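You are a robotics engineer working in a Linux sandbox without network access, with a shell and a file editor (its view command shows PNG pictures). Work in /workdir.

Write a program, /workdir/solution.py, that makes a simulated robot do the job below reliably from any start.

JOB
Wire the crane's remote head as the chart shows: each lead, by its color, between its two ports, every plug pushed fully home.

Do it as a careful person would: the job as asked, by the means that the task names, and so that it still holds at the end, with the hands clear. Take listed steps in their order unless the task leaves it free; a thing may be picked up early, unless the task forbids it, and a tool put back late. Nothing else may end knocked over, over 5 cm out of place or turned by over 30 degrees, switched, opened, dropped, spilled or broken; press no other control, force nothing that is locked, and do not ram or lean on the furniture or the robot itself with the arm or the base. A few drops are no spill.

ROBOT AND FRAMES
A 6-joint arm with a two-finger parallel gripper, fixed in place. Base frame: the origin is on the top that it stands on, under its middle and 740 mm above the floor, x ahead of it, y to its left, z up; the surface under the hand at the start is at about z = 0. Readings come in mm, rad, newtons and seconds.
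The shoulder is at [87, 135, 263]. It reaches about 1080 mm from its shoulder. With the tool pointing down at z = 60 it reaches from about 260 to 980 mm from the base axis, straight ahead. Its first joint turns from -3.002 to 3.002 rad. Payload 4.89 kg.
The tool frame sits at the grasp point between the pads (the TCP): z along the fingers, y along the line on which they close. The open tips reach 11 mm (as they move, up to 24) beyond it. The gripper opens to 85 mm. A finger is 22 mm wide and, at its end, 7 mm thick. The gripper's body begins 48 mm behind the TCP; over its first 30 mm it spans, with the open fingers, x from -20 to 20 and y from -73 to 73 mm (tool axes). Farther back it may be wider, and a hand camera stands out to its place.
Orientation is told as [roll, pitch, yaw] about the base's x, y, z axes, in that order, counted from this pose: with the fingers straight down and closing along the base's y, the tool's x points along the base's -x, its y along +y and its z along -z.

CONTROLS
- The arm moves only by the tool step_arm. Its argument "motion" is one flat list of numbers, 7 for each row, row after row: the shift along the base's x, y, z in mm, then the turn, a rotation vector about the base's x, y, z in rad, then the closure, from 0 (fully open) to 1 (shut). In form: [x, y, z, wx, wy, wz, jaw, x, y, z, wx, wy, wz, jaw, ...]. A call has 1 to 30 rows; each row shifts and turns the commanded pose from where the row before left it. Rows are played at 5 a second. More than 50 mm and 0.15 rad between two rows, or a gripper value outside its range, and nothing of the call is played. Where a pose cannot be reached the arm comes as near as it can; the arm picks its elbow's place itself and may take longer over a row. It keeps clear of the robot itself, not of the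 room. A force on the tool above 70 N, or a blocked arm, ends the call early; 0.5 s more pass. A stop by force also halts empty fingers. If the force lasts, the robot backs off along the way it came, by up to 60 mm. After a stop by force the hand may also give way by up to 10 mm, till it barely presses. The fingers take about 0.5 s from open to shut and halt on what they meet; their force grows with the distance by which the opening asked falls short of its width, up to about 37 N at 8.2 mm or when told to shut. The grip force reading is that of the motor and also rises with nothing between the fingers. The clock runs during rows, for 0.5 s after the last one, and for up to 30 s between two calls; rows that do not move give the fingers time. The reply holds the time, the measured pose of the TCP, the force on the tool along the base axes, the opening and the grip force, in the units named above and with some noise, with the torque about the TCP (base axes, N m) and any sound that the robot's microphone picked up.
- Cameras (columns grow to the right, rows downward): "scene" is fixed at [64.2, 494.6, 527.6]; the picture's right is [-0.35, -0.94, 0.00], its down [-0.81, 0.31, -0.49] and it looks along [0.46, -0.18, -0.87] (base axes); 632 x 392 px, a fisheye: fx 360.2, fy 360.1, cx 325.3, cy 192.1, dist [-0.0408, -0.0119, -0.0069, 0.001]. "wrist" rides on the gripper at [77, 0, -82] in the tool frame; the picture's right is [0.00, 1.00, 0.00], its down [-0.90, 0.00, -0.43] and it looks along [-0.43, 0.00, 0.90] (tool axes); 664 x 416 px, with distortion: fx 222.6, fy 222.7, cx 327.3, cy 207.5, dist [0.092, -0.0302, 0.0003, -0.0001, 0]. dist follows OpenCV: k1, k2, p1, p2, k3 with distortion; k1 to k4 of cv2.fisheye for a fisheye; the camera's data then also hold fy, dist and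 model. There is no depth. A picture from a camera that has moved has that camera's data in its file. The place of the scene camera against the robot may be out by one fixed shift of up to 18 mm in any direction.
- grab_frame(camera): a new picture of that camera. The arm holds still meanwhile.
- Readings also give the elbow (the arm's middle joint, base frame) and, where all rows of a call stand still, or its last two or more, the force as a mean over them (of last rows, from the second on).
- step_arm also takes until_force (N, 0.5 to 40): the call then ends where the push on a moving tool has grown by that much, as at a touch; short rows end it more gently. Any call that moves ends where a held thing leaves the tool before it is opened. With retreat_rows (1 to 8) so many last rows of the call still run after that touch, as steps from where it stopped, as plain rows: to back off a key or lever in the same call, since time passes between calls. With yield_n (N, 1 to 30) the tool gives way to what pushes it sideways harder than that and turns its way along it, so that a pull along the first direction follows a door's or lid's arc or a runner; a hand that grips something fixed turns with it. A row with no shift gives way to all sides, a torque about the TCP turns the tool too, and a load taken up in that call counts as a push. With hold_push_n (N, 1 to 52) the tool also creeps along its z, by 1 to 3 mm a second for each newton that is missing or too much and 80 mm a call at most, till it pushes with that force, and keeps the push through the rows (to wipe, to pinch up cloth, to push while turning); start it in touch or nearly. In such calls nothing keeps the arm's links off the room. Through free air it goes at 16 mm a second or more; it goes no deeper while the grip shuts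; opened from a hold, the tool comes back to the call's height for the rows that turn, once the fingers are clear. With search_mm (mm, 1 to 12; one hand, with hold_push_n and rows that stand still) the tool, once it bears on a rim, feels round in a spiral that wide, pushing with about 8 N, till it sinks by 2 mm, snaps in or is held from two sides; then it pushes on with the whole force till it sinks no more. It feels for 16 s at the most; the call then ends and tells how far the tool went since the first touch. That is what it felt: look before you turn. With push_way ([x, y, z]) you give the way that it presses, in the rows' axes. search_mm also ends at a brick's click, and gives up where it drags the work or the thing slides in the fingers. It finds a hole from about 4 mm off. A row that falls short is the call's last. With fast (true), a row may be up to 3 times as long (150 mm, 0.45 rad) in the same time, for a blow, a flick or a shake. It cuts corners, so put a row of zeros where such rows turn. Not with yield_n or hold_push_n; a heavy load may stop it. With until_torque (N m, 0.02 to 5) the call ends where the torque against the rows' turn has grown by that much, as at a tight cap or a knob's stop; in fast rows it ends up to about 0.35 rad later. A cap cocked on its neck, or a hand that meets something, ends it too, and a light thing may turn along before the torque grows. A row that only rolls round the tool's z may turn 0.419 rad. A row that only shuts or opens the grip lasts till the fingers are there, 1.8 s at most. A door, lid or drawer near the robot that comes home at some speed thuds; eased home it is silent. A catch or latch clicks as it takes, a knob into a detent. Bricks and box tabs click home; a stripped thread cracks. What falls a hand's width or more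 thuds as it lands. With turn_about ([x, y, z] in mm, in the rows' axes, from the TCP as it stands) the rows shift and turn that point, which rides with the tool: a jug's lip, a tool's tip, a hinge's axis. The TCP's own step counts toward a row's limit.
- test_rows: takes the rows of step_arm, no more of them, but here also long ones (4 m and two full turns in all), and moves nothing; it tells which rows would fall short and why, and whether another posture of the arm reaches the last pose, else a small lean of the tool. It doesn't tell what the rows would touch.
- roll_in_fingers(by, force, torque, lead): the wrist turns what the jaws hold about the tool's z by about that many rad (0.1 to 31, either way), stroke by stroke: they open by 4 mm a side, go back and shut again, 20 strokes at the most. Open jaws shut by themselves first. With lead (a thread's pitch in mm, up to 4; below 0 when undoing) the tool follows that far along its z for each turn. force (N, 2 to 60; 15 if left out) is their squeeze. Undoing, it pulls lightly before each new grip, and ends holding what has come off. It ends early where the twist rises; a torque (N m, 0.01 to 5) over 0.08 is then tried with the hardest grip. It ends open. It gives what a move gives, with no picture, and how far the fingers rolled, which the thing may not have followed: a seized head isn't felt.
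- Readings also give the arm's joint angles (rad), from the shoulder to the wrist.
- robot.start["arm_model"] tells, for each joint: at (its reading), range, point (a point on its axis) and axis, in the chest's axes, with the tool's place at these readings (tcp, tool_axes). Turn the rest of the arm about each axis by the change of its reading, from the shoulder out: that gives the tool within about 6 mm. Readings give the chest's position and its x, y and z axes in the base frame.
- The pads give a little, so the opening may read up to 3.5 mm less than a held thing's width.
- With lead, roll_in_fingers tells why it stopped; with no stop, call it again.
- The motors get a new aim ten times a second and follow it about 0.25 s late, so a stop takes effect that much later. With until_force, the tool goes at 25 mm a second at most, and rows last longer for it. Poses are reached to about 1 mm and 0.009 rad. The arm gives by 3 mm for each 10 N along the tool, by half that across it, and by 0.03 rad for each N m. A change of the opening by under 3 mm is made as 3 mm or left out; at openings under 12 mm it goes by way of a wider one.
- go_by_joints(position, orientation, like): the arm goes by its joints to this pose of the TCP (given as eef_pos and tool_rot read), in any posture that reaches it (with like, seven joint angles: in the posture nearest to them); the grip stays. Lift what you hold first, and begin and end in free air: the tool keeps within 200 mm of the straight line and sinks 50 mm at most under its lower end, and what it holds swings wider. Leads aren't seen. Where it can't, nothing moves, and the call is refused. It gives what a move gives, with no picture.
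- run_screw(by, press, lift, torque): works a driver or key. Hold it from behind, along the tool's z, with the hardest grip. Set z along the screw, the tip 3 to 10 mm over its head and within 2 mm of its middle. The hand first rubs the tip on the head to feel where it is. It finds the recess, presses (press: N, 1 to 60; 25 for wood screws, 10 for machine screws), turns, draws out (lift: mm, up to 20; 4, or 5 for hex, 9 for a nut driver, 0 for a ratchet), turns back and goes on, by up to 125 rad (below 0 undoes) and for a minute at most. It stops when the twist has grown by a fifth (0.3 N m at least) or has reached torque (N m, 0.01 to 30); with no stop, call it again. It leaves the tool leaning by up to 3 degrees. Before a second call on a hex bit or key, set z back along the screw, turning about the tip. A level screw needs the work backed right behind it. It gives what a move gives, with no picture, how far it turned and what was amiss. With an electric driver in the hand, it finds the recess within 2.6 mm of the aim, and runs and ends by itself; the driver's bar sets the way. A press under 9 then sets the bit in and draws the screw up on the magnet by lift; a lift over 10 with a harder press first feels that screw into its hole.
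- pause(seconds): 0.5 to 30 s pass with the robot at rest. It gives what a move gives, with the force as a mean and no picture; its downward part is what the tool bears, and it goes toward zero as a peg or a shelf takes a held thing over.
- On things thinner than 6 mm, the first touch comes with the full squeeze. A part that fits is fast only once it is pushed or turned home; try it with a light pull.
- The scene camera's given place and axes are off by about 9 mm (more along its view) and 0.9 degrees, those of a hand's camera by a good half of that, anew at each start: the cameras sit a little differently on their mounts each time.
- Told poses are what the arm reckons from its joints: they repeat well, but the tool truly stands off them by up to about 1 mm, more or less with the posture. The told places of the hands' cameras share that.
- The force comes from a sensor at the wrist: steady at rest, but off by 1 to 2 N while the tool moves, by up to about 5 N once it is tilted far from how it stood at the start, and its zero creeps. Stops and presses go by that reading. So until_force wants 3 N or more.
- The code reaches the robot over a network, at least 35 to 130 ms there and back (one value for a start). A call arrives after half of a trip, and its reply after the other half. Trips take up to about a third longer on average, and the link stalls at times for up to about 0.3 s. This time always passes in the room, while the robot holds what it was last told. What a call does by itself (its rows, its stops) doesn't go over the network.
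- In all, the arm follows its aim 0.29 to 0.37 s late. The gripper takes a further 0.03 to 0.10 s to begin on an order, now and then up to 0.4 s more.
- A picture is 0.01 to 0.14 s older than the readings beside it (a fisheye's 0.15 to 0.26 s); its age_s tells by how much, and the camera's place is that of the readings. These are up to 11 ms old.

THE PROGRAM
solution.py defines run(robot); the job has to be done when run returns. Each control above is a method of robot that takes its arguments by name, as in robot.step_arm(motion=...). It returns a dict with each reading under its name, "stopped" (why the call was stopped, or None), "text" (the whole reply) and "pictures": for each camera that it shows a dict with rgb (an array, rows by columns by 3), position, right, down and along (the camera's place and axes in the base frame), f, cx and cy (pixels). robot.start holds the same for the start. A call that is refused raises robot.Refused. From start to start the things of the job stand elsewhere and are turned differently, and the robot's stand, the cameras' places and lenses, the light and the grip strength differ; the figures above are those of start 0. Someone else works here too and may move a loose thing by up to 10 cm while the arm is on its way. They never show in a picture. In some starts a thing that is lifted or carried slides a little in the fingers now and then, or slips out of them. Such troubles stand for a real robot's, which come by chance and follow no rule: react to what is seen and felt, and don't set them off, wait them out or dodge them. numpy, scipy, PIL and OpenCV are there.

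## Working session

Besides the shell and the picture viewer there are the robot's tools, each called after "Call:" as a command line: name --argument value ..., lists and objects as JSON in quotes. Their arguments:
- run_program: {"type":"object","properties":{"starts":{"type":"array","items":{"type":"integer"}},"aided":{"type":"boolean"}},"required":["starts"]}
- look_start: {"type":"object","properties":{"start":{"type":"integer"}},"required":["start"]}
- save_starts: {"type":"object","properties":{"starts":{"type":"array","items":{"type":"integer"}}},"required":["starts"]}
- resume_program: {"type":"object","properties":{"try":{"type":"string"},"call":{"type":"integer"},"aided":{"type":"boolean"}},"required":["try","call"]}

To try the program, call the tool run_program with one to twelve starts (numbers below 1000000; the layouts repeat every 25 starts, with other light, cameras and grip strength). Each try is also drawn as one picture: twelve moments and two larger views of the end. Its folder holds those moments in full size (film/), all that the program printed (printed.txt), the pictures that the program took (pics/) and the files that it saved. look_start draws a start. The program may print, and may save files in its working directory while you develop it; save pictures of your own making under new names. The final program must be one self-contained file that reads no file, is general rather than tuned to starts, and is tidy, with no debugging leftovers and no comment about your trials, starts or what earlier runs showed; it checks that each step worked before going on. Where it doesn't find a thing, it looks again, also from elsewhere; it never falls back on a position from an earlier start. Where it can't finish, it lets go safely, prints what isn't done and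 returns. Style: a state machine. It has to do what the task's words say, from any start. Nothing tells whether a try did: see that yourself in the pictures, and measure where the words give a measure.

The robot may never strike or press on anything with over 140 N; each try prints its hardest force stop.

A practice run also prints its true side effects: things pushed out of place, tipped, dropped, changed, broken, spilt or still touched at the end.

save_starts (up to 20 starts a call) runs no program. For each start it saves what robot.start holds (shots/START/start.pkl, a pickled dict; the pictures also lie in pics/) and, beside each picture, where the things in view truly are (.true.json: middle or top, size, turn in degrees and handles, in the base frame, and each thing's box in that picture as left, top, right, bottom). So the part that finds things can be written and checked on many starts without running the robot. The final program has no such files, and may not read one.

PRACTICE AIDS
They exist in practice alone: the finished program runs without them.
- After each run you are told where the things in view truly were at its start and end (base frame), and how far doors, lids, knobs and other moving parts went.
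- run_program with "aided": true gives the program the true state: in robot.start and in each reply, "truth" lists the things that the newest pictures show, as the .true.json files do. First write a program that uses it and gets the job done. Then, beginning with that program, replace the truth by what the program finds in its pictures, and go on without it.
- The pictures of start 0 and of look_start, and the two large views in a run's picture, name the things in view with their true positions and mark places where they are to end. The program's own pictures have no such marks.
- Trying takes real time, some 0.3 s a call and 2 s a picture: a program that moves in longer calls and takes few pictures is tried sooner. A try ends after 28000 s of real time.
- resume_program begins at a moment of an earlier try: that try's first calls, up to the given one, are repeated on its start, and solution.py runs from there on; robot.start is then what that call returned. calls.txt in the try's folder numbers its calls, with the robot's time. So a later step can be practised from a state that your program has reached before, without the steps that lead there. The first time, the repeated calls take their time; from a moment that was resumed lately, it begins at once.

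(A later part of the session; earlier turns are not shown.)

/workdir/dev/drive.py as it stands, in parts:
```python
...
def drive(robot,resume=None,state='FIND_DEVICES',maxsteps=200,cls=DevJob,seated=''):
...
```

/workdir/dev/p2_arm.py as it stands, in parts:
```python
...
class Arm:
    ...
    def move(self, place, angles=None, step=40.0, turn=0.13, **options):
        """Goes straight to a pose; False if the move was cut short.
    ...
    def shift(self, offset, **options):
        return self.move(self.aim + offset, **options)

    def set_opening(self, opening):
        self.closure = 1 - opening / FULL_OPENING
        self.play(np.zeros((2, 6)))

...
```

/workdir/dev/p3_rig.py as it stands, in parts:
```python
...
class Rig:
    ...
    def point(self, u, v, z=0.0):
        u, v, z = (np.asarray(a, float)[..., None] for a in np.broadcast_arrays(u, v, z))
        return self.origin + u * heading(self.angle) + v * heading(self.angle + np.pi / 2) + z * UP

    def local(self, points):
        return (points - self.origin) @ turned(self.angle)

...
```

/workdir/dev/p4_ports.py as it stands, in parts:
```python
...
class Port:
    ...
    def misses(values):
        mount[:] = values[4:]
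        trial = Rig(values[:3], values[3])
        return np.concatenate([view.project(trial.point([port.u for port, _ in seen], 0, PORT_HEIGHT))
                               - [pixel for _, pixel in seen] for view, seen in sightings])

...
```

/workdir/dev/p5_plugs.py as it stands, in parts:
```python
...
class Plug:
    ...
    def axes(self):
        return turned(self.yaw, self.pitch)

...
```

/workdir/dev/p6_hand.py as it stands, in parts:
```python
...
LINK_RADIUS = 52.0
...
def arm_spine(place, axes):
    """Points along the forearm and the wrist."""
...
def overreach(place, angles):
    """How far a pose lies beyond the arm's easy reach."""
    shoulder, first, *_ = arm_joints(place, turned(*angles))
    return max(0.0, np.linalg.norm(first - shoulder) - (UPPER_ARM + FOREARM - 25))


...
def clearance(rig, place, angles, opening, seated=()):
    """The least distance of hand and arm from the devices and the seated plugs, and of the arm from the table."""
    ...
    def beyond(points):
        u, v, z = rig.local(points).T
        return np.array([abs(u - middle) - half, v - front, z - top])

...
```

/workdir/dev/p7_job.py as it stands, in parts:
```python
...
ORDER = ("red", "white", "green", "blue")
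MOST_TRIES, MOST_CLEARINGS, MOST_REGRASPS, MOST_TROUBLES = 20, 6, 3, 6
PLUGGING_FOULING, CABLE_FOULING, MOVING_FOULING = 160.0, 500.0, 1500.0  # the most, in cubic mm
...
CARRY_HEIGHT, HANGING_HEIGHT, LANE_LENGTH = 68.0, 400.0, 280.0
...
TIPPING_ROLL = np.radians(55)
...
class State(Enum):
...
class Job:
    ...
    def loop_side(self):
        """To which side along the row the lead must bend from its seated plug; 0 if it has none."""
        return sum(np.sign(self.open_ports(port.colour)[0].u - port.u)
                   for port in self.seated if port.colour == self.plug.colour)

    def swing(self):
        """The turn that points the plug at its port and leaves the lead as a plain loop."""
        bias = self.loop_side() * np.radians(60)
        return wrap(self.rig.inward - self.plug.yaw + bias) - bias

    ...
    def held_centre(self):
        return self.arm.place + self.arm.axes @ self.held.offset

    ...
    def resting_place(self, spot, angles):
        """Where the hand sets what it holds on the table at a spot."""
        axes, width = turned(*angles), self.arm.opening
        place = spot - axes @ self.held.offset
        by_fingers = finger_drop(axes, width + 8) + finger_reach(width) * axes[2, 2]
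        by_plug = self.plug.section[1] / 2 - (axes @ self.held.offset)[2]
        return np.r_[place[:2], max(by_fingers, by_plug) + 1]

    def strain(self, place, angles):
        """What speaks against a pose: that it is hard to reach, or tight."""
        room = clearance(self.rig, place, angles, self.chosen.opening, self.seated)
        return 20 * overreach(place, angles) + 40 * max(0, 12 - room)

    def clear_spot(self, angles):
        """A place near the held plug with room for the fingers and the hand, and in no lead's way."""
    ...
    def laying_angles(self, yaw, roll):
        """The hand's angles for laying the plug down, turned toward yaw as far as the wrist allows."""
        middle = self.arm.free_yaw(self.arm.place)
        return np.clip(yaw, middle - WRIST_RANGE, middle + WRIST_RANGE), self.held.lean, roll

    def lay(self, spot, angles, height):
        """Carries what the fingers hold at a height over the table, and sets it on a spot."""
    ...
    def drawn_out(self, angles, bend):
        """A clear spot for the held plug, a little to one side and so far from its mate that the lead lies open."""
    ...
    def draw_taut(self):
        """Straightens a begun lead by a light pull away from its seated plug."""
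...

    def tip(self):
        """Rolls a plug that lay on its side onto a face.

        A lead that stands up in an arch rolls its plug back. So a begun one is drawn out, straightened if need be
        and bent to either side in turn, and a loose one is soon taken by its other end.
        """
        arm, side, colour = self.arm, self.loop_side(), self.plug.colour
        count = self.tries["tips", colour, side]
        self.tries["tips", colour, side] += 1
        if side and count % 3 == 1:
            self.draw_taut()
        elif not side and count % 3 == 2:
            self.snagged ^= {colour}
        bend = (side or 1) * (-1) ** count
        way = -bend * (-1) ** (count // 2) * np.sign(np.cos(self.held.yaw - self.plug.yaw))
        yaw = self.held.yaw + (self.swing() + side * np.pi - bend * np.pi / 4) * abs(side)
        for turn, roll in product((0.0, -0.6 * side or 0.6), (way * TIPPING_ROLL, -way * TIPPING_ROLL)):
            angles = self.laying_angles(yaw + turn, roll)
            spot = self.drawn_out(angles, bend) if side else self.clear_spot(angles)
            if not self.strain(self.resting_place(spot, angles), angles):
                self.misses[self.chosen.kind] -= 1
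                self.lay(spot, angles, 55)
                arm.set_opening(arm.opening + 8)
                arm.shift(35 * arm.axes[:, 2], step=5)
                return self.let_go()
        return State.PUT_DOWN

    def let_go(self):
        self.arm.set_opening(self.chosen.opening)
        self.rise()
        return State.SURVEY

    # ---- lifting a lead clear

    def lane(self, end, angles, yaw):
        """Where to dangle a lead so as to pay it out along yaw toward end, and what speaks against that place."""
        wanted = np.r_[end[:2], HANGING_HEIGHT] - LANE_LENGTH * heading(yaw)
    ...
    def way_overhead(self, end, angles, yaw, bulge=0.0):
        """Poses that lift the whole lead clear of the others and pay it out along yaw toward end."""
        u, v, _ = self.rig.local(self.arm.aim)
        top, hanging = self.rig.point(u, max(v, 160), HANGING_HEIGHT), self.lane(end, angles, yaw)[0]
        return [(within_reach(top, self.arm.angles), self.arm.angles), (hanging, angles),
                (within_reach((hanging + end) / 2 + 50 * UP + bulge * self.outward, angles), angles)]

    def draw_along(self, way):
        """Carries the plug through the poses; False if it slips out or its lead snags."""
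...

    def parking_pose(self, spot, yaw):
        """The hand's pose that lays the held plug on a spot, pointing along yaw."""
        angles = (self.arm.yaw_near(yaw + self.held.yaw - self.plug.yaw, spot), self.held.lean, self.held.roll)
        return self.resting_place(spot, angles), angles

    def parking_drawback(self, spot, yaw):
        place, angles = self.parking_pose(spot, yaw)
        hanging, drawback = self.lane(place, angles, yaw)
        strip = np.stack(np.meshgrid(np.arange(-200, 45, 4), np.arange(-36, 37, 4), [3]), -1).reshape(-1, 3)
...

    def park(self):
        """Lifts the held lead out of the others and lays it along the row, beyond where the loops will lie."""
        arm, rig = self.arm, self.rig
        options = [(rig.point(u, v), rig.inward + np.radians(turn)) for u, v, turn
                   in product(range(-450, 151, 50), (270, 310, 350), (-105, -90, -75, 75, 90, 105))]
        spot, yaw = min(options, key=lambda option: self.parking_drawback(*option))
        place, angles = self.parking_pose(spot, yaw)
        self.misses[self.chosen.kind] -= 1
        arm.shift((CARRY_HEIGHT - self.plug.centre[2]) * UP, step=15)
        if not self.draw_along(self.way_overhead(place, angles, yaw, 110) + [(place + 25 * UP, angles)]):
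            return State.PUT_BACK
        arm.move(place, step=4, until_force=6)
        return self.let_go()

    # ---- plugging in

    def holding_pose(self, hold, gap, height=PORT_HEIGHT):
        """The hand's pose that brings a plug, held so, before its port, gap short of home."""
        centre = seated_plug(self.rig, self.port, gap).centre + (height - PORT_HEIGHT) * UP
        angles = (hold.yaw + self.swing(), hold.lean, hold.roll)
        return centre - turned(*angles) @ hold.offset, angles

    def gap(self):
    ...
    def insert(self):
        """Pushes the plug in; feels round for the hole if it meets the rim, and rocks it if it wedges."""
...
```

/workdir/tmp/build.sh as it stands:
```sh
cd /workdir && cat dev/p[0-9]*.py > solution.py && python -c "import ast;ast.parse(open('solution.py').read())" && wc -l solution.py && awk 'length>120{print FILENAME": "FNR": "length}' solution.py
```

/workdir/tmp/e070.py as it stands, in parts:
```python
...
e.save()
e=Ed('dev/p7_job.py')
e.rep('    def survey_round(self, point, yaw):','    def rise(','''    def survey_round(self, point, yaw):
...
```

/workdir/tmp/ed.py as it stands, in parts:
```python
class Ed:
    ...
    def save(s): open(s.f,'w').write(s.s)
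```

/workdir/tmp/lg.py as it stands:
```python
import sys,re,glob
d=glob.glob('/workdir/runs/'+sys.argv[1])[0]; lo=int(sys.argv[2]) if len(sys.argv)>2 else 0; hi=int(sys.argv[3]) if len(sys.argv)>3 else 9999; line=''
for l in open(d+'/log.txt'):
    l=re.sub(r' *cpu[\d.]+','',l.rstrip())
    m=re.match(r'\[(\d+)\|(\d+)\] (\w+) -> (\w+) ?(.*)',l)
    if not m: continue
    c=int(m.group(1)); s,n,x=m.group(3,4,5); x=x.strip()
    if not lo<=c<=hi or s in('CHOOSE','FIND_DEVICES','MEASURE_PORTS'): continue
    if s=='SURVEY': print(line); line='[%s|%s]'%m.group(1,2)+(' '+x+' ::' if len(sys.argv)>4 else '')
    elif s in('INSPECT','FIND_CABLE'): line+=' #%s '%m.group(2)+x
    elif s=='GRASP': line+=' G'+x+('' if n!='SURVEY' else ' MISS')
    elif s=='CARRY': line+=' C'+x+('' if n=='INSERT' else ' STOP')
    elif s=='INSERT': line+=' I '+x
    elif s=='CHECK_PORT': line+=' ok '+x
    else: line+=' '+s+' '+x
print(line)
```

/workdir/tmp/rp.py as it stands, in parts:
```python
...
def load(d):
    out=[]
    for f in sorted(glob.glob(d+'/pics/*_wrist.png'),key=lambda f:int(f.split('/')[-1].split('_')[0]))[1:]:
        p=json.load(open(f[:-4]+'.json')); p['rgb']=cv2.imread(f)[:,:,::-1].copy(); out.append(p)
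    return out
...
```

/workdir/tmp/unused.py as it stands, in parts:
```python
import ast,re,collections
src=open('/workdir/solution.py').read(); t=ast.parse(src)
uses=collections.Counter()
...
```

```bash
cd /workdir && cat > tmp/e076.py <<'E'
import sys; sys.path.insert(0,'/workdir')
from tmp.ed import Ed
e=Ed('dev/p7_job.py')
e.rep('    def tip(self):','    def let_go(self):','''    def tip(self):
        """Rolls a plug that lay on its side onto a face.

        A lead that stands up in an arch rolls its plug back. So a begun one is drawn out, straightened if need be
        and bent to either side in turn, and a loose one is soon laid out anew, by either end in turn.
        """
        side, colour = self.loop_side(), self.plug.colour
        count = self.tries["tips", colour, side]
        self.tries["tips", colour, side] += 1
        bend = (side or 1) * (-1) ** count
        way = -bend * (-1) ** (count // 2 * abs(side)) * np.sign(np.cos(self.held.yaw - self.plug.yaw))
        if side and count % 3 == 1:
            self.draw_taut()
        elif not side and count % 4:
            if not self.lay_out(way * TIPPING_ROLL, (60, 75)):
                return State.PUT_BACK
            if count % 4 == 2:
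                self.snagged.add(colour)
            return self.slide_off()
        yaw = self.held.yaw + (self.swing() + side * np.pi - bend * np.pi / 4) * abs(side)
        for turn, roll in product((0.0, -0.6 * side or 0.6), (way * TIPPING_ROLL, -way * TIPPING_ROLL)):
            angles = self.laying_angles(yaw + turn, roll)
            spot = self.drawn_out(angles, bend) if side else self.clear_spot(angles)
            if not self.strain(self.resting_place(spot, angles), angles):
                self.misses[self.chosen.kind] -= 1
                self.lay(spot, angles, 55)
                return self.slide_off()
        return State.PUT_DOWN

    def slide_off(self):
        """Lets go of a tipped plug, drawing the slanted fingers back along themselves."""
        self.arm.set_opening(self.arm.opening + 8)
        self.arm.shift(35 * self.arm.axes[:, 2], step=5)
        return self.let_go()

''')
e.sub('''    def parking_pose(self, spot, yaw):
''','''    def parking_pose(self, spot, yaw, roll):
''')
e.sub('''spot), self.held.lean, self.held.roll)
        return self.resting_place(spot, angles), angles

    def parking_drawback(self, spot, yaw):
        place, angles = self.parking_pose(spot, yaw)
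''','''spot), self.held.lean, roll)
        return self.resting_place(spot, angles), angles

    def parking_drawback(self, spot, yaw, roll):
        place, angles = self.parking_pose(spot, yaw, roll)
''')
e.rep('    def park(self):','    # ---- plugging in','''    def lay_out(self, roll, slants):
        """Lifts the held lead clear and lays it beyond where the loops will lie; False if it slips out or snags.

        The plug comes to point away from the row by one of the slants, in degrees.
        """
        arm, rig = self.arm, self.rig
        options = [(rig.point(u, v), rig.inward + way * np.radians(slant)) for u, v, way, slant
                   in product(range(-450, 151, 50), (270, 310, 350), (-1, 1), slants)]
        spot, yaw = min(options, key=lambda option: self.parking_drawback(*option, roll))
        place, angles = self.parking_pose(spot, yaw, roll)
        self.misses[self.chosen.kind] -= 1
        arm.shift((CARRY_HEIGHT - self.plug.centre[2]) * UP, step=15)
        if not self.draw_along(self.way_overhead(place, angles, yaw, 110) + [(place + 25 * UP, angles)]):
            return False
        arm.move(place, step=4, until_force=6)
        return True

    def park(self):
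        """Takes the held lead out of the others' way and lays it along the row."""
        return self.let_go() if self.lay_out(self.held.roll, (75, 90, 105)) else State.PUT_BACK

''')
e.sub("MOST_TROUBLES = 20, 6, 3, 6","MOST_TROUBLES = 30, 6, 3, 6")
e.save()
E
python tmp/e076.py && sh tmp/build.sh && python tmp/unused.py && cp solution.py old/sol_076.py && cat > tmp/var2.py <<'E'
from dev.drive import *
class V2(DevJob):
    def lay_out(s,roll,sl):
        o=super().lay_out(roll,sl); s.notes.append('layout r%+d %s at%s'%(np.degrees(roll),o,fmt(s.rig.local(s.held_centre()),0))); return o
    def step(s,state):
        n=super().step(state)
        return State.END if n.name=='PRESS_HOME' else n
E
cat > solution.py <<'E'
import sys; sys.path.insert(0,"/workdir")
from tmp.var2 import *
def run(robot):
    drive(robot,resume=('072_start505',614),state='SURVEY',maxsteps=90,seated='rwg',cls=V2)
E
```

```text
1764 solution.py
```

Call:
resume_program --try "072_start505" --call 614

```text
start 505: the program ran to its end; ended at 1741 s after 402 calls; force stops 0; side effects: none; picture: runs/076_start505/film.png
truly, at the start (base frame, mm): red lead middle [679.0, 344.0, 4.0]; red plug middle [563.0, 357.0, 7.0], turned 95.0 degrees; red plug middle [571.0, 306.0, 7.0], turned 96.0 degrees; green lead middle [671.0, 359.0, 4.0]; green plug middle [581.0, 452.0, 7.0], turned 61.0 degrees; green plug middle [549.0, 409.0, 7.0], turned 53.0 degrees; blue lead middle [252.0, 334.0, 3.0]; blue plug middle [341.0, 430.0, 7.0], turned -54.0 degrees; blue plug middle [371.0, 388.0, 7.0], turned -54.0 degrees; white lead middle [347.0, 342.0, 4.0]; white plug middle [462.0, 363.0, 7.0], turned -98.0 degrees; white plug middle [455.0, 312.0, 7.0], turned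 -98.0 degrees; wiring chart middle [520.0, -19.0, 183.0], turned 180.0 degrees
truly, at the end (base frame, mm): red lead middle [752.0, 350.0, 22.0]; red plug middle [700.0, 241.0, 40.0], turned 180.0 degrees; green lead middle [565.0, 362.0, 19.0]; green plug middle [485.0, 240.0, 40.0], turned 180.0 degrees; green plug middle [640.0, 240.0, 40.0], turned -180.0 degrees; blue lead middle [507.0, 351.0, 31.0]; blue plug middle [580.0, 240.0, 40.0], turned -180.0 degrees; blue plug middle [425.0, 240.0, 40.0], turned 0.0 degrees; white lead middle [302.0, 350.0, 22.0]; white plug middle [365.0, 242.0, 40.0], turned -180.0 degrees; white plug middle [250.0, 243.0, 39.0], turned 179.0 degrees; wiring chart middle [520.0, -19.0, 183.0], turned 180.0 degrees
b:tip hook b:tip b:tip b:tip b:tip b:tip b:bad b:tip B^ B | 8 {'blocked': 1}
```

```bash
cd /workdir && python tmp/lg.py 076_start505; grep -n -B3 -A3 blocked runs/076_start505/moves.txt | cut -c1-260
```

```text
[614|0] #6 B(-393,331,7) h-52 m0.81 >-215 {FL-33 b0 op30 sw52 f0 c179} Gw13.9 TIP to(-271,243) TIP
[648|10] #16 B(-146,422,7) h137 m0.80 >-60 HIGH {L0 b4 op30 sw-137 f0 c212} Gw13.9 TIP lane(-217,304)>(-450,286) layout r+55 False at(-192,359,383) PUT_BACK 
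[688|20] #28 B(-146,425,7) h134 m0.78 >-60 HIGH {L0 b4 op30 sw-134 f0 c213} Gw13.9 TIP lane(-474,336)>(-200,286) layout r-55 True at(-200,270,19)
[729|32] #38 B(-483,357,7) h-37 m0.82 >-215 HIGH {FL-33 b0 op30 sw37 f0 c179} Gw13.9 TIP lane(-261,240)>(-448,291) layout r-55 True at(-449,271,19)
[766|42] #46 B(-450,272,7) h-50 m0.79 >-215 {FL-33 b0 op30 sw50 f0 c179} Gw13.9 TIP to(-355,303) TIP
[795|50] #57 B(-365,302,7) h-46 m0.82 >-215 {FL-33 b0 op30 sw46 f0 c179} Gw13.9 TIP lane(-659,436)>(-417,296) layout r-55 True at(-399,311,37)
[835|61] #74 B(-389,332,7) h44 m0.81 >-60 {L0 b4 op30 sw-44 f0 c173} Gw19.9 PUT_DOWN to(-364,255)
[879|78] #91 B(-369,253,7) h32 m0.81 >-60 {L20 b2 op30 sw-32 f0 c179} Gw13.9 TIP lane(-432,324)>(-151,290) layout r-55 True at(-149,271,21)
[930|95] #99 B(-446,342,7) h-121 m0.87 >-215 HIGH {FL-33 b0 op30 sw121 f0 c92} Gw14.8 Clane(-457,239)>(-215,99) I 0.5:11S ok 
[974|104] #107 B(-347,287,7) h-171 m0.84 >-60 {L20 b2 op30 sw-189 f0 c23} Gw14.8 C I 1.4:11 ok 
[1016|112]
214-828 TIP t 1388.0 5 {'until_force': 6.0} [-18.9, 667.9, 400.1] [-0.963, 0.578, 2.615] F [2.4, -1.2, -4.1] w 13.9 33.4 q7 -1.499  []
215-829 TIP t 1396.3 11 {'until_force': 6.0} [102.3, 707.2, 266.3] [-0.963, 0.578, 2.613] F [1.4, -2.0, -4.1] w 13.9 32.8 q7 -1.724  []
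216-830 TIP t 1409.2 17 {'until_force': 6.0} [223.6, 528.0, 56.9] [-0.962, 0.578, 2.614] F [2.0, -1.7, -3.5] w 13.9 33.1 q7 -1.957  []
217:831 TIP t 1412.2 8 {'until_force': 6} [223.6, 527.9, 48.6] [-0.962, 0.578, 2.614] F [1.8, -1.7, -4.4] w 13.9 32.9 q7 -1.957 stopped in row 8: the arm was blocked (forearm on something outside); the commanded pose i []
218-832 TIP t 1413.5 2 {} [223.7, 528.0, 48.8] [-0.962, 0.578, 2.614] F [1.8, -1.7, -4.4] w 22.1 0.0 q7 -1.957  ['mean force: [1.93, -1.75, -4.36]']
219-833 TIP t 1415.8 8 {} [199.8, 508.0, 65.1] [-0.962, 0.578, 2.614] F [2.2, -1.8, -4.0] w 22.1 0.0 q7 -1.929  []
220-834 TIP t 1417.1 2 {} [199.8, 508.0, 65.1] [-0.962, 0.578, 2.614] F [2.3, -1.6, -4.0] w 30.0 0.1 q7 -1.929  ['mean force: [2.25, -1.66, -3.94]']
```

```bash
cd /workdir && cat > tmp/a076.py <<'E'
import sys; sys.path.insert(0,'/workdir')
from dev.lib import *
o,a,m=pickle.load(open('runs/072_start505/cal.pkl','rb')); rig=Rig(o,a)
np.set_printoptions(suppress=True,linewidth=200)
ax=Rotation.from_euler('xyz',[-0.962,0.578,2.614]).as_matrix(); y,d,r=Rotation.from_matrix(ax).as_euler('ZYX'); an=np.array([y,-d,r])
for z in (56.9,48.6,32):
    p=np.array([223.6,528,z]); print(z,clearance(rig,p,an,30),overreach(p,an))
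p=np.array([223.6,528,48.6]); print(rig.local(arm_spine(p,ax)).round(0).tolist())
E
python tmp/a076.py; ls runs/076_start505/film
```

```text
56.9 19.63136442852077 0.0
48.6 18.66291825698002 0.0
32 11.676491734420225 0.0
[[-461.0, 123.0, 468.0], [-463.0, 117.0, 425.0], [-465.0, 111.0, 382.0], [-467.0, 105.0, 339.0], [-469.0, 100.0, 296.0], [-471.0, 94.0, 253.0], [-473.0, 88.0, 210.0], [-475.0, 82.0, 166.0], [-477.0, 77.0, 123.0], [-479.0, 71.0, 80.0], [-465.0, 66.0, 80.0], [-499.0, 78.0, 80.0], [-532.0, 90.0, 80.0], [-566.0, 102.0, 80.0], [-599.0, 114.0, 80.0], [-581.0, 164.0, 164.0]]
00_964s.png
01_1016s.png
02_1070s.png
03_1126s.png
04_1187s.png
05_1258s.png
06_1409s.png
07_1484s.png
08_1570s.png
09_1653s.png
10_1740s.png
11_1741s.png
```

View /workdir/runs/076_start505/film.png

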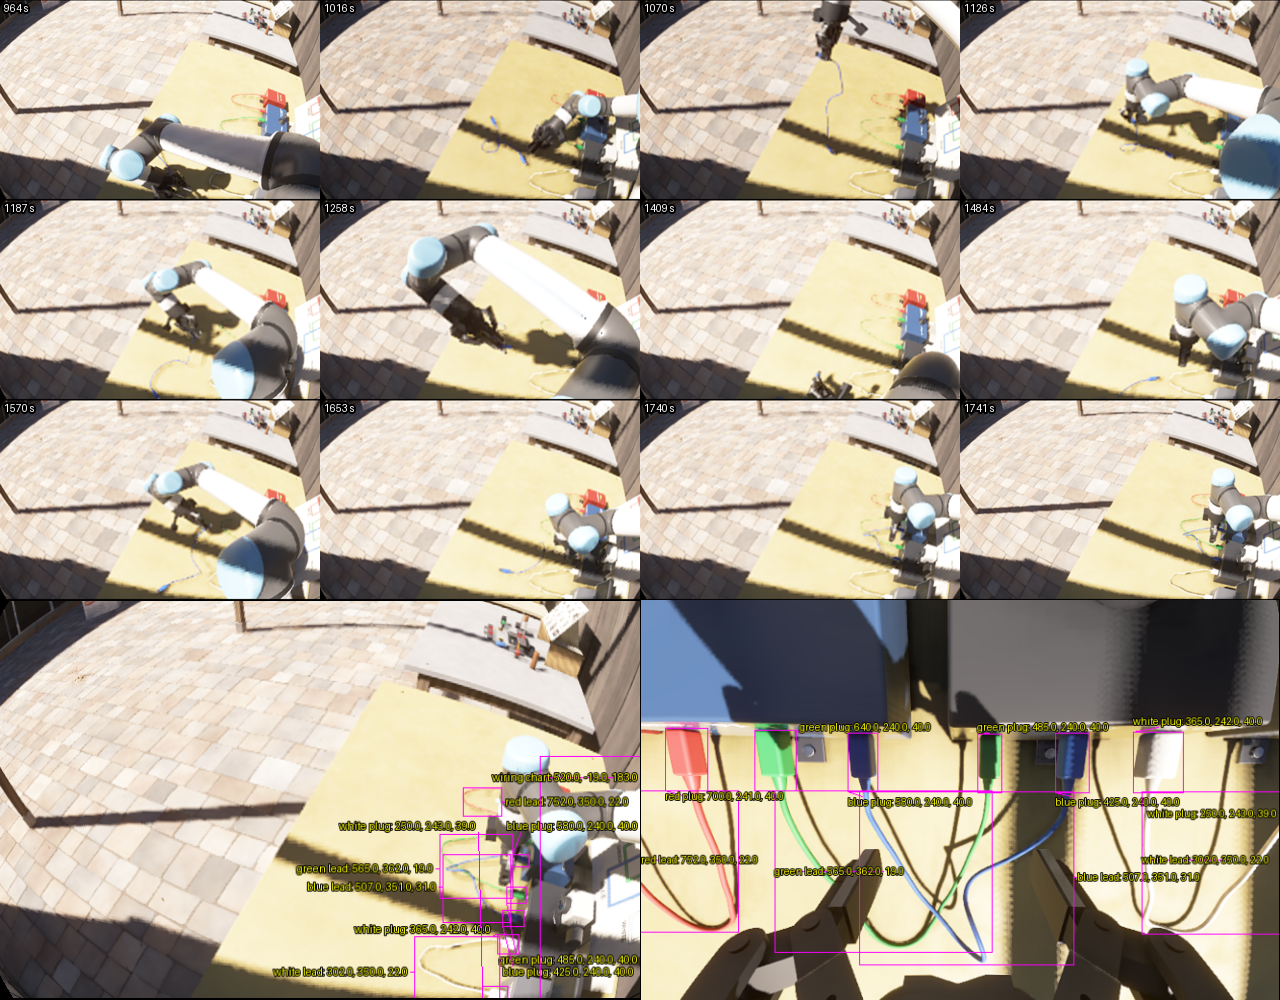

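```bash
cd /workdir && grep -l "was blocked" runs/0[3-7]*/moves.txt | while read f; do echo $f $(grep "was blocked" $f | awk '{print $2}' | sort | uniq -c | tr '\n' ' ') $(grep -o "blocked ([^)]*)" $f | sort -u | tr '\n' ' '); done; cat > tmp/a077.py <<'E'
import sys,re; sys.path.insert(0,'/workdir')
from dev.lib import *
R=[]
for f in sorted(glob.glob('runs/0[3-7]*/moves.txt')):
    d=os.path.dirname(f)
    if not os.path.exists(d+'/cal.pkl'): continue
    o,a,m=pickle.load(open(d+'/cal.pkl','rb')); rig=Rig(o,a); best=None; last=None
    for l in open(f):
        m=re.match(r'(\d+) (\w+) t .*?\} \[(.*?)\] \[(.*?)\] F',l)
        if not m: continue
        if m.group(2)!='TIP':
            if best: R.append(best); best=None
            continue
        p=np.array(eval(m.group(3))); ax=Rotation.from_euler('xyz',eval(m.group(4))).as_matrix()
        sp=rig.local(arm_spine(p,ax)); k=sp[:,2].argmin()
        if best is None or sp[k,2]<best[0]: best=(round(sp[k,2]),sp[k,:2].round(0).tolist(),d[5:],int(m.group(1)),'blocked' in l)
print(len(R),np.percentile([r[0] for r in R],[0,10,25,50,75]))
for r in sorted(R)[:14]: print(r)
E
python tmp/a077.py
```

```text
runs/041_start139/moves.txt 2 TIP blocked (forearm on something outside)
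runs/076_start505/moves.txt 1 TIP blocked (forearm on something outside)
67 [ 80.  117.8 148.  151.  168. ]
(80, [-479.0, 71.0], '076_start505', 831, True)
(82, [-192.0, 285.0], '064_start360', 399, False)
(83, [-153.0, 277.0], '063_start360', 428, False)
(85, [-191.0, 292.0], '066_start360', 406, False)
(86, [-306.0, 113.0], '056_start335', 464, False)
(86, [-245.0, 288.0], '064_start360', 517, False)
(89, [-287.0, 369.0], '061_start335', 546, False)
(137, [-367.0, 302.0], '058_start335', 654, False)
(139, [-54.0, 361.0], '041_start139', 420, False)
(142, [-284.0, 13.0], '041_start139', 606, True)
(146, [-426.0, 503.0], '076_start505', 762, False)
(147, [-73.0, 121.0], '076_start505', 644, False)
(147, [-46.0, 103.0], '063_start360', 370, False)
(147, [-40.0, 102.0], '042_start178', 324, False)
```

```bash
cd /workdir && awk '$1>=672 && $1<=686' runs/076_start505/moves.txt | cut -c1-250; grep -n "LINK_RADIUS" dev/*.py
```

```text
672 GRASP t 1050.6 6 {'until_force': 6} [491.0, 649.2, 25.8] [0.0, 0.002, 0.82] F [-0.6, 0.4, 0.7] w 30.0 0.0 q7 -0.009  []
673 GRASP t 1052.0 2 {} [491.0, 649.2, 25.7] [0.0, 0.002, 0.82] F [-1.0, 0.6, 0.6] w 13.9 32.5 q7 -0.009  ['mean force: [-0.71, 0.69, 0.57]']
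674 TIP t 1054.3 6 {} [490.9, 648.7, 86.6] [0.0, 0.002, 0.82] F [-0.3, 1.0, -0.8] w 13.9 32.9 q7 -0.009  []
675 TIP t 1067.7 17 {'until_force': 6.0} [490.5, 648.9, 400.4] [0.0, 0.0, 0.826] F [-0.9, 0.8, -1.0] w 13.9 32.4 q7 -0.014  []
676 TIP t 1069.8 7 {'until_force': 6.0} [476.7, 625.0, 400.1] [0.206, -0.005, 1.377] F [-0.4, 1.0, 0.0] w 13.9 33.2 q7 -0.641  []
677 TIP t 1071.9 7 {'until_force': 6.0} [462.0, 599.5, 400.3] [0.413, 0.003, 1.927] F [-1.4, 0.4, 0.4] w 13.9 33.3 q7 -1.213  []
678 TIP t 1073.2 7 {'until_force': 6.0} [456.2, 590.4, 399.5] [0.482, -0.005, 2.129] F [-1.9, -0.2, 1.2] w 13.9 32.4 q7 -1.396  ['out of reach, approached as far as the arm can: row 3 (row 3: joint 3 at its end (1 is at the shoulder); short by 3.0 mm
679 PUT_BACK t 1074.5 2 {} [455.3, 591.9, 399.3] [0.482, -0.007, 2.128] F [-1.9, 0.0, 0.9] w 13.9 32.9 q7 -1.395  []
680 PUT_BACK t 1077.8 7 {'until_force': 6.0} [461.6, 603.0, 341.0] [0.395, 0.002, 1.902] F [-1.9, 0.5, 0.5] w 13.9 32.9 q7 -1.185  []
681 PUT_BACK t 1081.1 7 {'until_force': 6.0} [467.5, 613.1, 281.1] [0.314, -0.001, 1.67] F [-0.7, 0.7, 0.8] w 13.9 32.9 q7 -0.955  []
682 PUT_BACK t 1084.4 7 {'until_force': 6.0} [474.3, 622.6, 223.3] [0.232, -0.003, 1.442] F [-0.9, 1.0, 0.4] w 13.9 32.9 q7 -0.71  []
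683 PUT_BACK t 1087.9 7 {'until_force': 6.0} [480.1, 633.1, 164.7] [0.138, -0.001, 1.206] F [-0.6, 0.8, 0.1] w 13.9 32.9 q7 -0.443  []
684 PUT_BACK t 1091.2 7 {'until_force': 6.0} [486.4, 643.2, 105.6] [0.058, 0.004, 0.976] F [-0.4, 0.2, 0.7] w 13.9 33.3 q7 -0.183  []
685 PUT_BACK t 1093.7 5 {'until_force': 6.0} [490.3, 650.1, 66.6] [-0.004, 0.0, 0.82] F [-0.9, 0.2, 0.2] w 13.9 32.7 q7 -0.005  []
686 PUT_BACK t 1096.6 11 {'until_force': 6} [490.1, 651.1, 26.3] [-0.004, 0.0, 0.82] F [-0.6, 0.4, 0.1] w 13.9 32.8 q7 -0.005  []
dev/p6_hand.py:8:LINK_RADIUS = 52.0
dev/p6_hand.py:74:               min(np.linalg.norm(np.maximum(beyond(spine), 0), axis=0).min(), spine[:, 2].min()) - LINK_RADIUS)
```

```bash
cd /workdir && cat > tmp/e077.py <<'E'
import sys; sys.path.insert(0,'/workdir')
from tmp.ed import Ed
e=Ed('dev/p6_hand.py')
e.sub("LINK_RADIUS = 52.0\n","LINK_RADIUS, LOWEST_WRIST = 52.0, 100.0\n")
e.sub("""               min(np.linalg.norm(np.maximum(beyond(spine), 0), axis=0).min(), spine[:, 2].min()) - LINK_RADIUS)""",
"""               np.linalg.norm(np.maximum(beyond(spine), 0), axis=0).min() - LINK_RADIUS,
               spine[:, 2].min() - LOWEST_WRIST)""")
e.save()
E
python tmp/e077.py && sh tmp/build.sh && cp solution.py old/sol_077.py && cat >> tmp/var2.py <<'E'
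class Old(V2):
    def tip(self):
        arm, side, colour = self.arm, self.loop_side(), self.plug.colour
        count = self.tries["tips", colour, side]
        self.tries["tips", colour, side] += 1
        if side and count % 3 == 1:
            self.draw_taut()
        elif not side and count % 3 == 2:
            self.snagged ^= {colour}
        bend = (side or 1) * (-1) ** count
        way = -bend * (-1) ** (count // 2) * np.sign(np.cos(self.held.yaw - self.plug.yaw))
        yaw = self.held.yaw + (self.swing() + side * np.pi - bend * np.pi / 4) * abs(side)
        for turn, roll in product((0.0, -0.6 * side or 0.6), (way * TIPPING_ROLL, -way * TIPPING_ROLL)):
            angles = self.laying_angles(yaw + turn, roll)
            spot = self.drawn_out(angles, bend) if side else self.clear_spot(angles)
            if not self.strain(self.resting_place(spot, angles), angles):
                self.misses[self.chosen.kind] -= 1
                self.lay(spot, angles, 55)
                return self.slide_off()
        return State.PUT_DOWN
E
cat > solution.py <<'E'
import sys; sys.path.insert(0,"/workdir")
from tmp.var2 import *
def run(robot):
    drive(robot,resume=('072_start505',538),state='SURVEY',maxsteps=170,seated='rwg',cls=Old)
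E
```

```text
1765 solution.py
```

Call:
resume_program --try "072_start505" --call 538

```text
start 505: the program ran to its end; ended at 1263 s after 248 calls; force stops 0; side effects: none; picture: runs/077_start505/film.png
truly, at the start (base frame, mm): red lead middle [679.0, 344.0, 4.0]; red plug middle [563.0, 357.0, 7.0], turned 95.0 degrees; red plug middle [571.0, 306.0, 7.0], turned 96.0 degrees; green lead middle [671.0, 359.0, 4.0]; green plug middle [581.0, 452.0, 7.0], turned 61.0 degrees; green plug middle [549.0, 409.0, 7.0], turned 53.0 degrees; blue lead middle [252.0, 334.0, 3.0]; blue plug middle [341.0, 430.0, 7.0], turned -54.0 degrees; blue plug middle [371.0, 388.0, 7.0], turned -54.0 degrees; white lead middle [347.0, 342.0, 4.0]; white plug middle [462.0, 363.0, 7.0], turned -98.0 degrees; white plug middle [455.0, 312.0, 7.0], turned -98.0 degrees; wiring chart middle [520.0, -19.0, 183.0], turned 180.0 degrees
truly, at the end (base frame, mm): red lead middle [752.0, 350.0, 22.0]; red plug middle [700.0, 241.0, 40.0], turned 180.0 degrees; green lead middle [565.0, 362.0, 20.0]; green plug middle [485.0, 240.0, 40.0], turned 180.0 degrees; green plug middle [640.0, 240.0, 40.0], turned -180.0 degrees; blue lead middle [520.0, 353.0, 34.0]; blue plug middle [425.0, 240.0, 40.0], turned 180.0 degrees; blue plug middle [580.0, 240.0, 39.0], turned 0.0 degrees; white lead middle [302.0, 350.0, 22.0]; white plug middle [365.0, 242.0, 40.0], turned -180.0 degrees; white plug middle [250.0, 243.0, 39.0], turned 179.0 degrees; wiring chart middle [520.0, -19.0, 183.0], turned 180.0 degrees
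b:tip hook b:tip b:tip b:? b:? feel-60:0 feel-215:0 b:notug B^ srch rock B | 8 {}
```

```bash
cd /workdir && sed -i 's/cls=Old/cls=V2/' solution.py
```

```text
(no output)
```

Call:
resume_program --try "072_start505" --call 538

```text
start 505: the program ran to its end; ended at 1137 s after 160 calls; force stops 0; side effects: none; picture: runs/078_start505/film.png
truly, at the start (base frame, mm): red lead middle [679.0, 344.0, 4.0]; red plug middle [563.0, 357.0, 7.0], turned 95.0 degrees; red plug middle [571.0, 306.0, 7.0], turned 96.0 degrees; green lead middle [671.0, 359.0, 4.0]; green plug middle [581.0, 452.0, 7.0], turned 61.0 degrees; green plug middle [549.0, 409.0, 7.0], turned 53.0 degrees; blue lead middle [252.0, 334.0, 3.0]; blue plug middle [341.0, 430.0, 7.0], turned -54.0 degrees; blue plug middle [371.0, 388.0, 7.0], turned -54.0 degrees; white lead middle [347.0, 342.0, 4.0]; white plug middle [462.0, 363.0, 7.0], turned -98.0 degrees; white plug middle [455.0, 312.0, 7.0], turned -98.0 degrees; wiring chart middle [520.0, -19.0, 183.0], turned 180.0 degrees
truly, at the end (base frame, mm): red lead middle [752.0, 350.0, 22.0]; red plug middle [700.0, 241.0, 40.0], turned 180.0 degrees; green lead middle [558.0, 360.0, 17.0]; green plug middle [485.0, 240.0, 40.0], turned 180.0 degrees; green plug middle [640.0, 240.0, 40.0], turned -180.0 degrees; blue lead middle [529.0, 353.0, 22.0]; blue plug middle [425.0, 239.0, 40.0], turned 0.0 degrees; blue plug middle [580.0, 240.0, 40.0], turned 0.0 degrees; white lead middle [302.0, 350.0, 22.0]; white plug middle [365.0, 242.0, 40.0], turned -180.0 degrees; white plug middle [250.0, 243.0, 39.0], turned 179.0 degrees; wiring chart middle [520.0, -19.0, 183.0], turned 180.0 degrees
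b:tip hook b:tip B^ B | 8 {}
```

```bash
cd /workdir && python tmp/lg.py 077_start505 | cut -c1-330; sed -i 's/,538)/,384)/' solution.py
```

```text
[538|0] #6 B(-393,331,7) h-52 m0.82 >-215 {FL-33 b0 op30 sw52 f0 c131} Gw13.9 TIP to(-335,313) TIP
[571|10] #16 B(-152,423,7) h101 m0.81 >-60 HIGH {L0 b4 op30 sw-101 f0 c167} Gw13.9 TIP to(-92,423) TIP
[604|20] #29 B(-343,314,7) h-50 m0.81 >-215 {FL-33 b0 op30 sw50 f0 c131} Gw13.9 TIP to(-361,257) TIP
[643|33] #42 B(-90,422,7) h96 m0.80 >-60 HIGH #46 B(-349,250,7) h-54 m0.76 >-60 HIGH #49 Bc(-200,300,0) h90 >aside {none of 0}
[695|52] #57 B(-180,392,7) h-76 m0.83 >-215 HIGH {FL-33 b0 op30 sw76 f0 c131} Gw15.1 Clane(-311,363)>(-215,100) I 0.4:9(4,-5)S ok 
[740|62] #65 B(-286,389,8) h-175 m0.83 p6 >-60 {L20 b2 op30 sw-185 f0 c117} Gw15.1 C I 12.3:2 12.3:7 11.1:12 10.9:19 srch7.4 7.1:16 6.7:19 r4.6 r1.0S r1.0S ok 
[786|70]
```

Call:
resume_program --try "072_start505" --call 384

```text
start 505: the program ran to its end; ended at 996 s after 186 calls; force stops 0; side effects: none; picture: runs/079_start505/film.png
truly, at the start (base frame, mm): red lead middle [679.0, 344.0, 4.0]; red plug middle [563.0, 357.0, 7.0], turned 95.0 degrees; red plug middle [571.0, 306.0, 7.0], turned 96.0 degrees; green lead middle [671.0, 359.0, 4.0]; green plug middle [581.0, 452.0, 7.0], turned 61.0 degrees; green plug middle [549.0, 409.0, 7.0], turned 53.0 degrees; blue lead middle [252.0, 334.0, 3.0]; blue plug middle [341.0, 430.0, 7.0], turned -54.0 degrees; blue plug middle [371.0, 388.0, 7.0], turned -54.0 degrees; white lead middle [347.0, 342.0, 4.0]; white plug middle [462.0, 363.0, 7.0], turned -98.0 degrees; white plug middle [455.0, 312.0, 7.0], turned -98.0 degrees; wiring chart middle [520.0, -19.0, 183.0],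 turned 180.0 degrees
truly, at the end (base frame, mm): red lead middle [752.0, 350.0, 22.0]; red plug middle [700.0, 241.0, 40.0], turned 180.0 degrees; green lead middle [566.0, 361.0, 17.0]; green plug middle [485.0, 240.0, 40.0], turned 180.0 degrees; green plug middle [640.0, 240.0, 40.0], turned -180.0 degrees; blue lead middle [550.0, 303.0, 22.0]; blue plug middle [580.0, 239.0, 40.0], turned 0.0 degrees; blue plug middle [425.0, 240.0, 40.0], turned 0.0 degrees; white lead middle [302.0, 350.0, 22.0]; white plug middle [365.0, 242.0, 40.0], turned -180.0 degrees; white plug middle [250.0, 243.0, 39.0], turned 179.0 degrees; wiring chart middle [520.0, -19.0, 183.0], turned 180.0 degrees
b:tip b:tip b:tip B^ B | 8 {}
```

```bash
cd /workdir && sh tmp/build.sh && python tmp/unused.py && cmp solution.py old/sol_077.py && mkdir -p old/dev077 && cp dev/p*.py old/dev077/ && awk 'length>120' solution.py | wc -l && python -c "import ast;ast.parse(open('solution.py').read())"
```

```text
1765 solution.py
0
```

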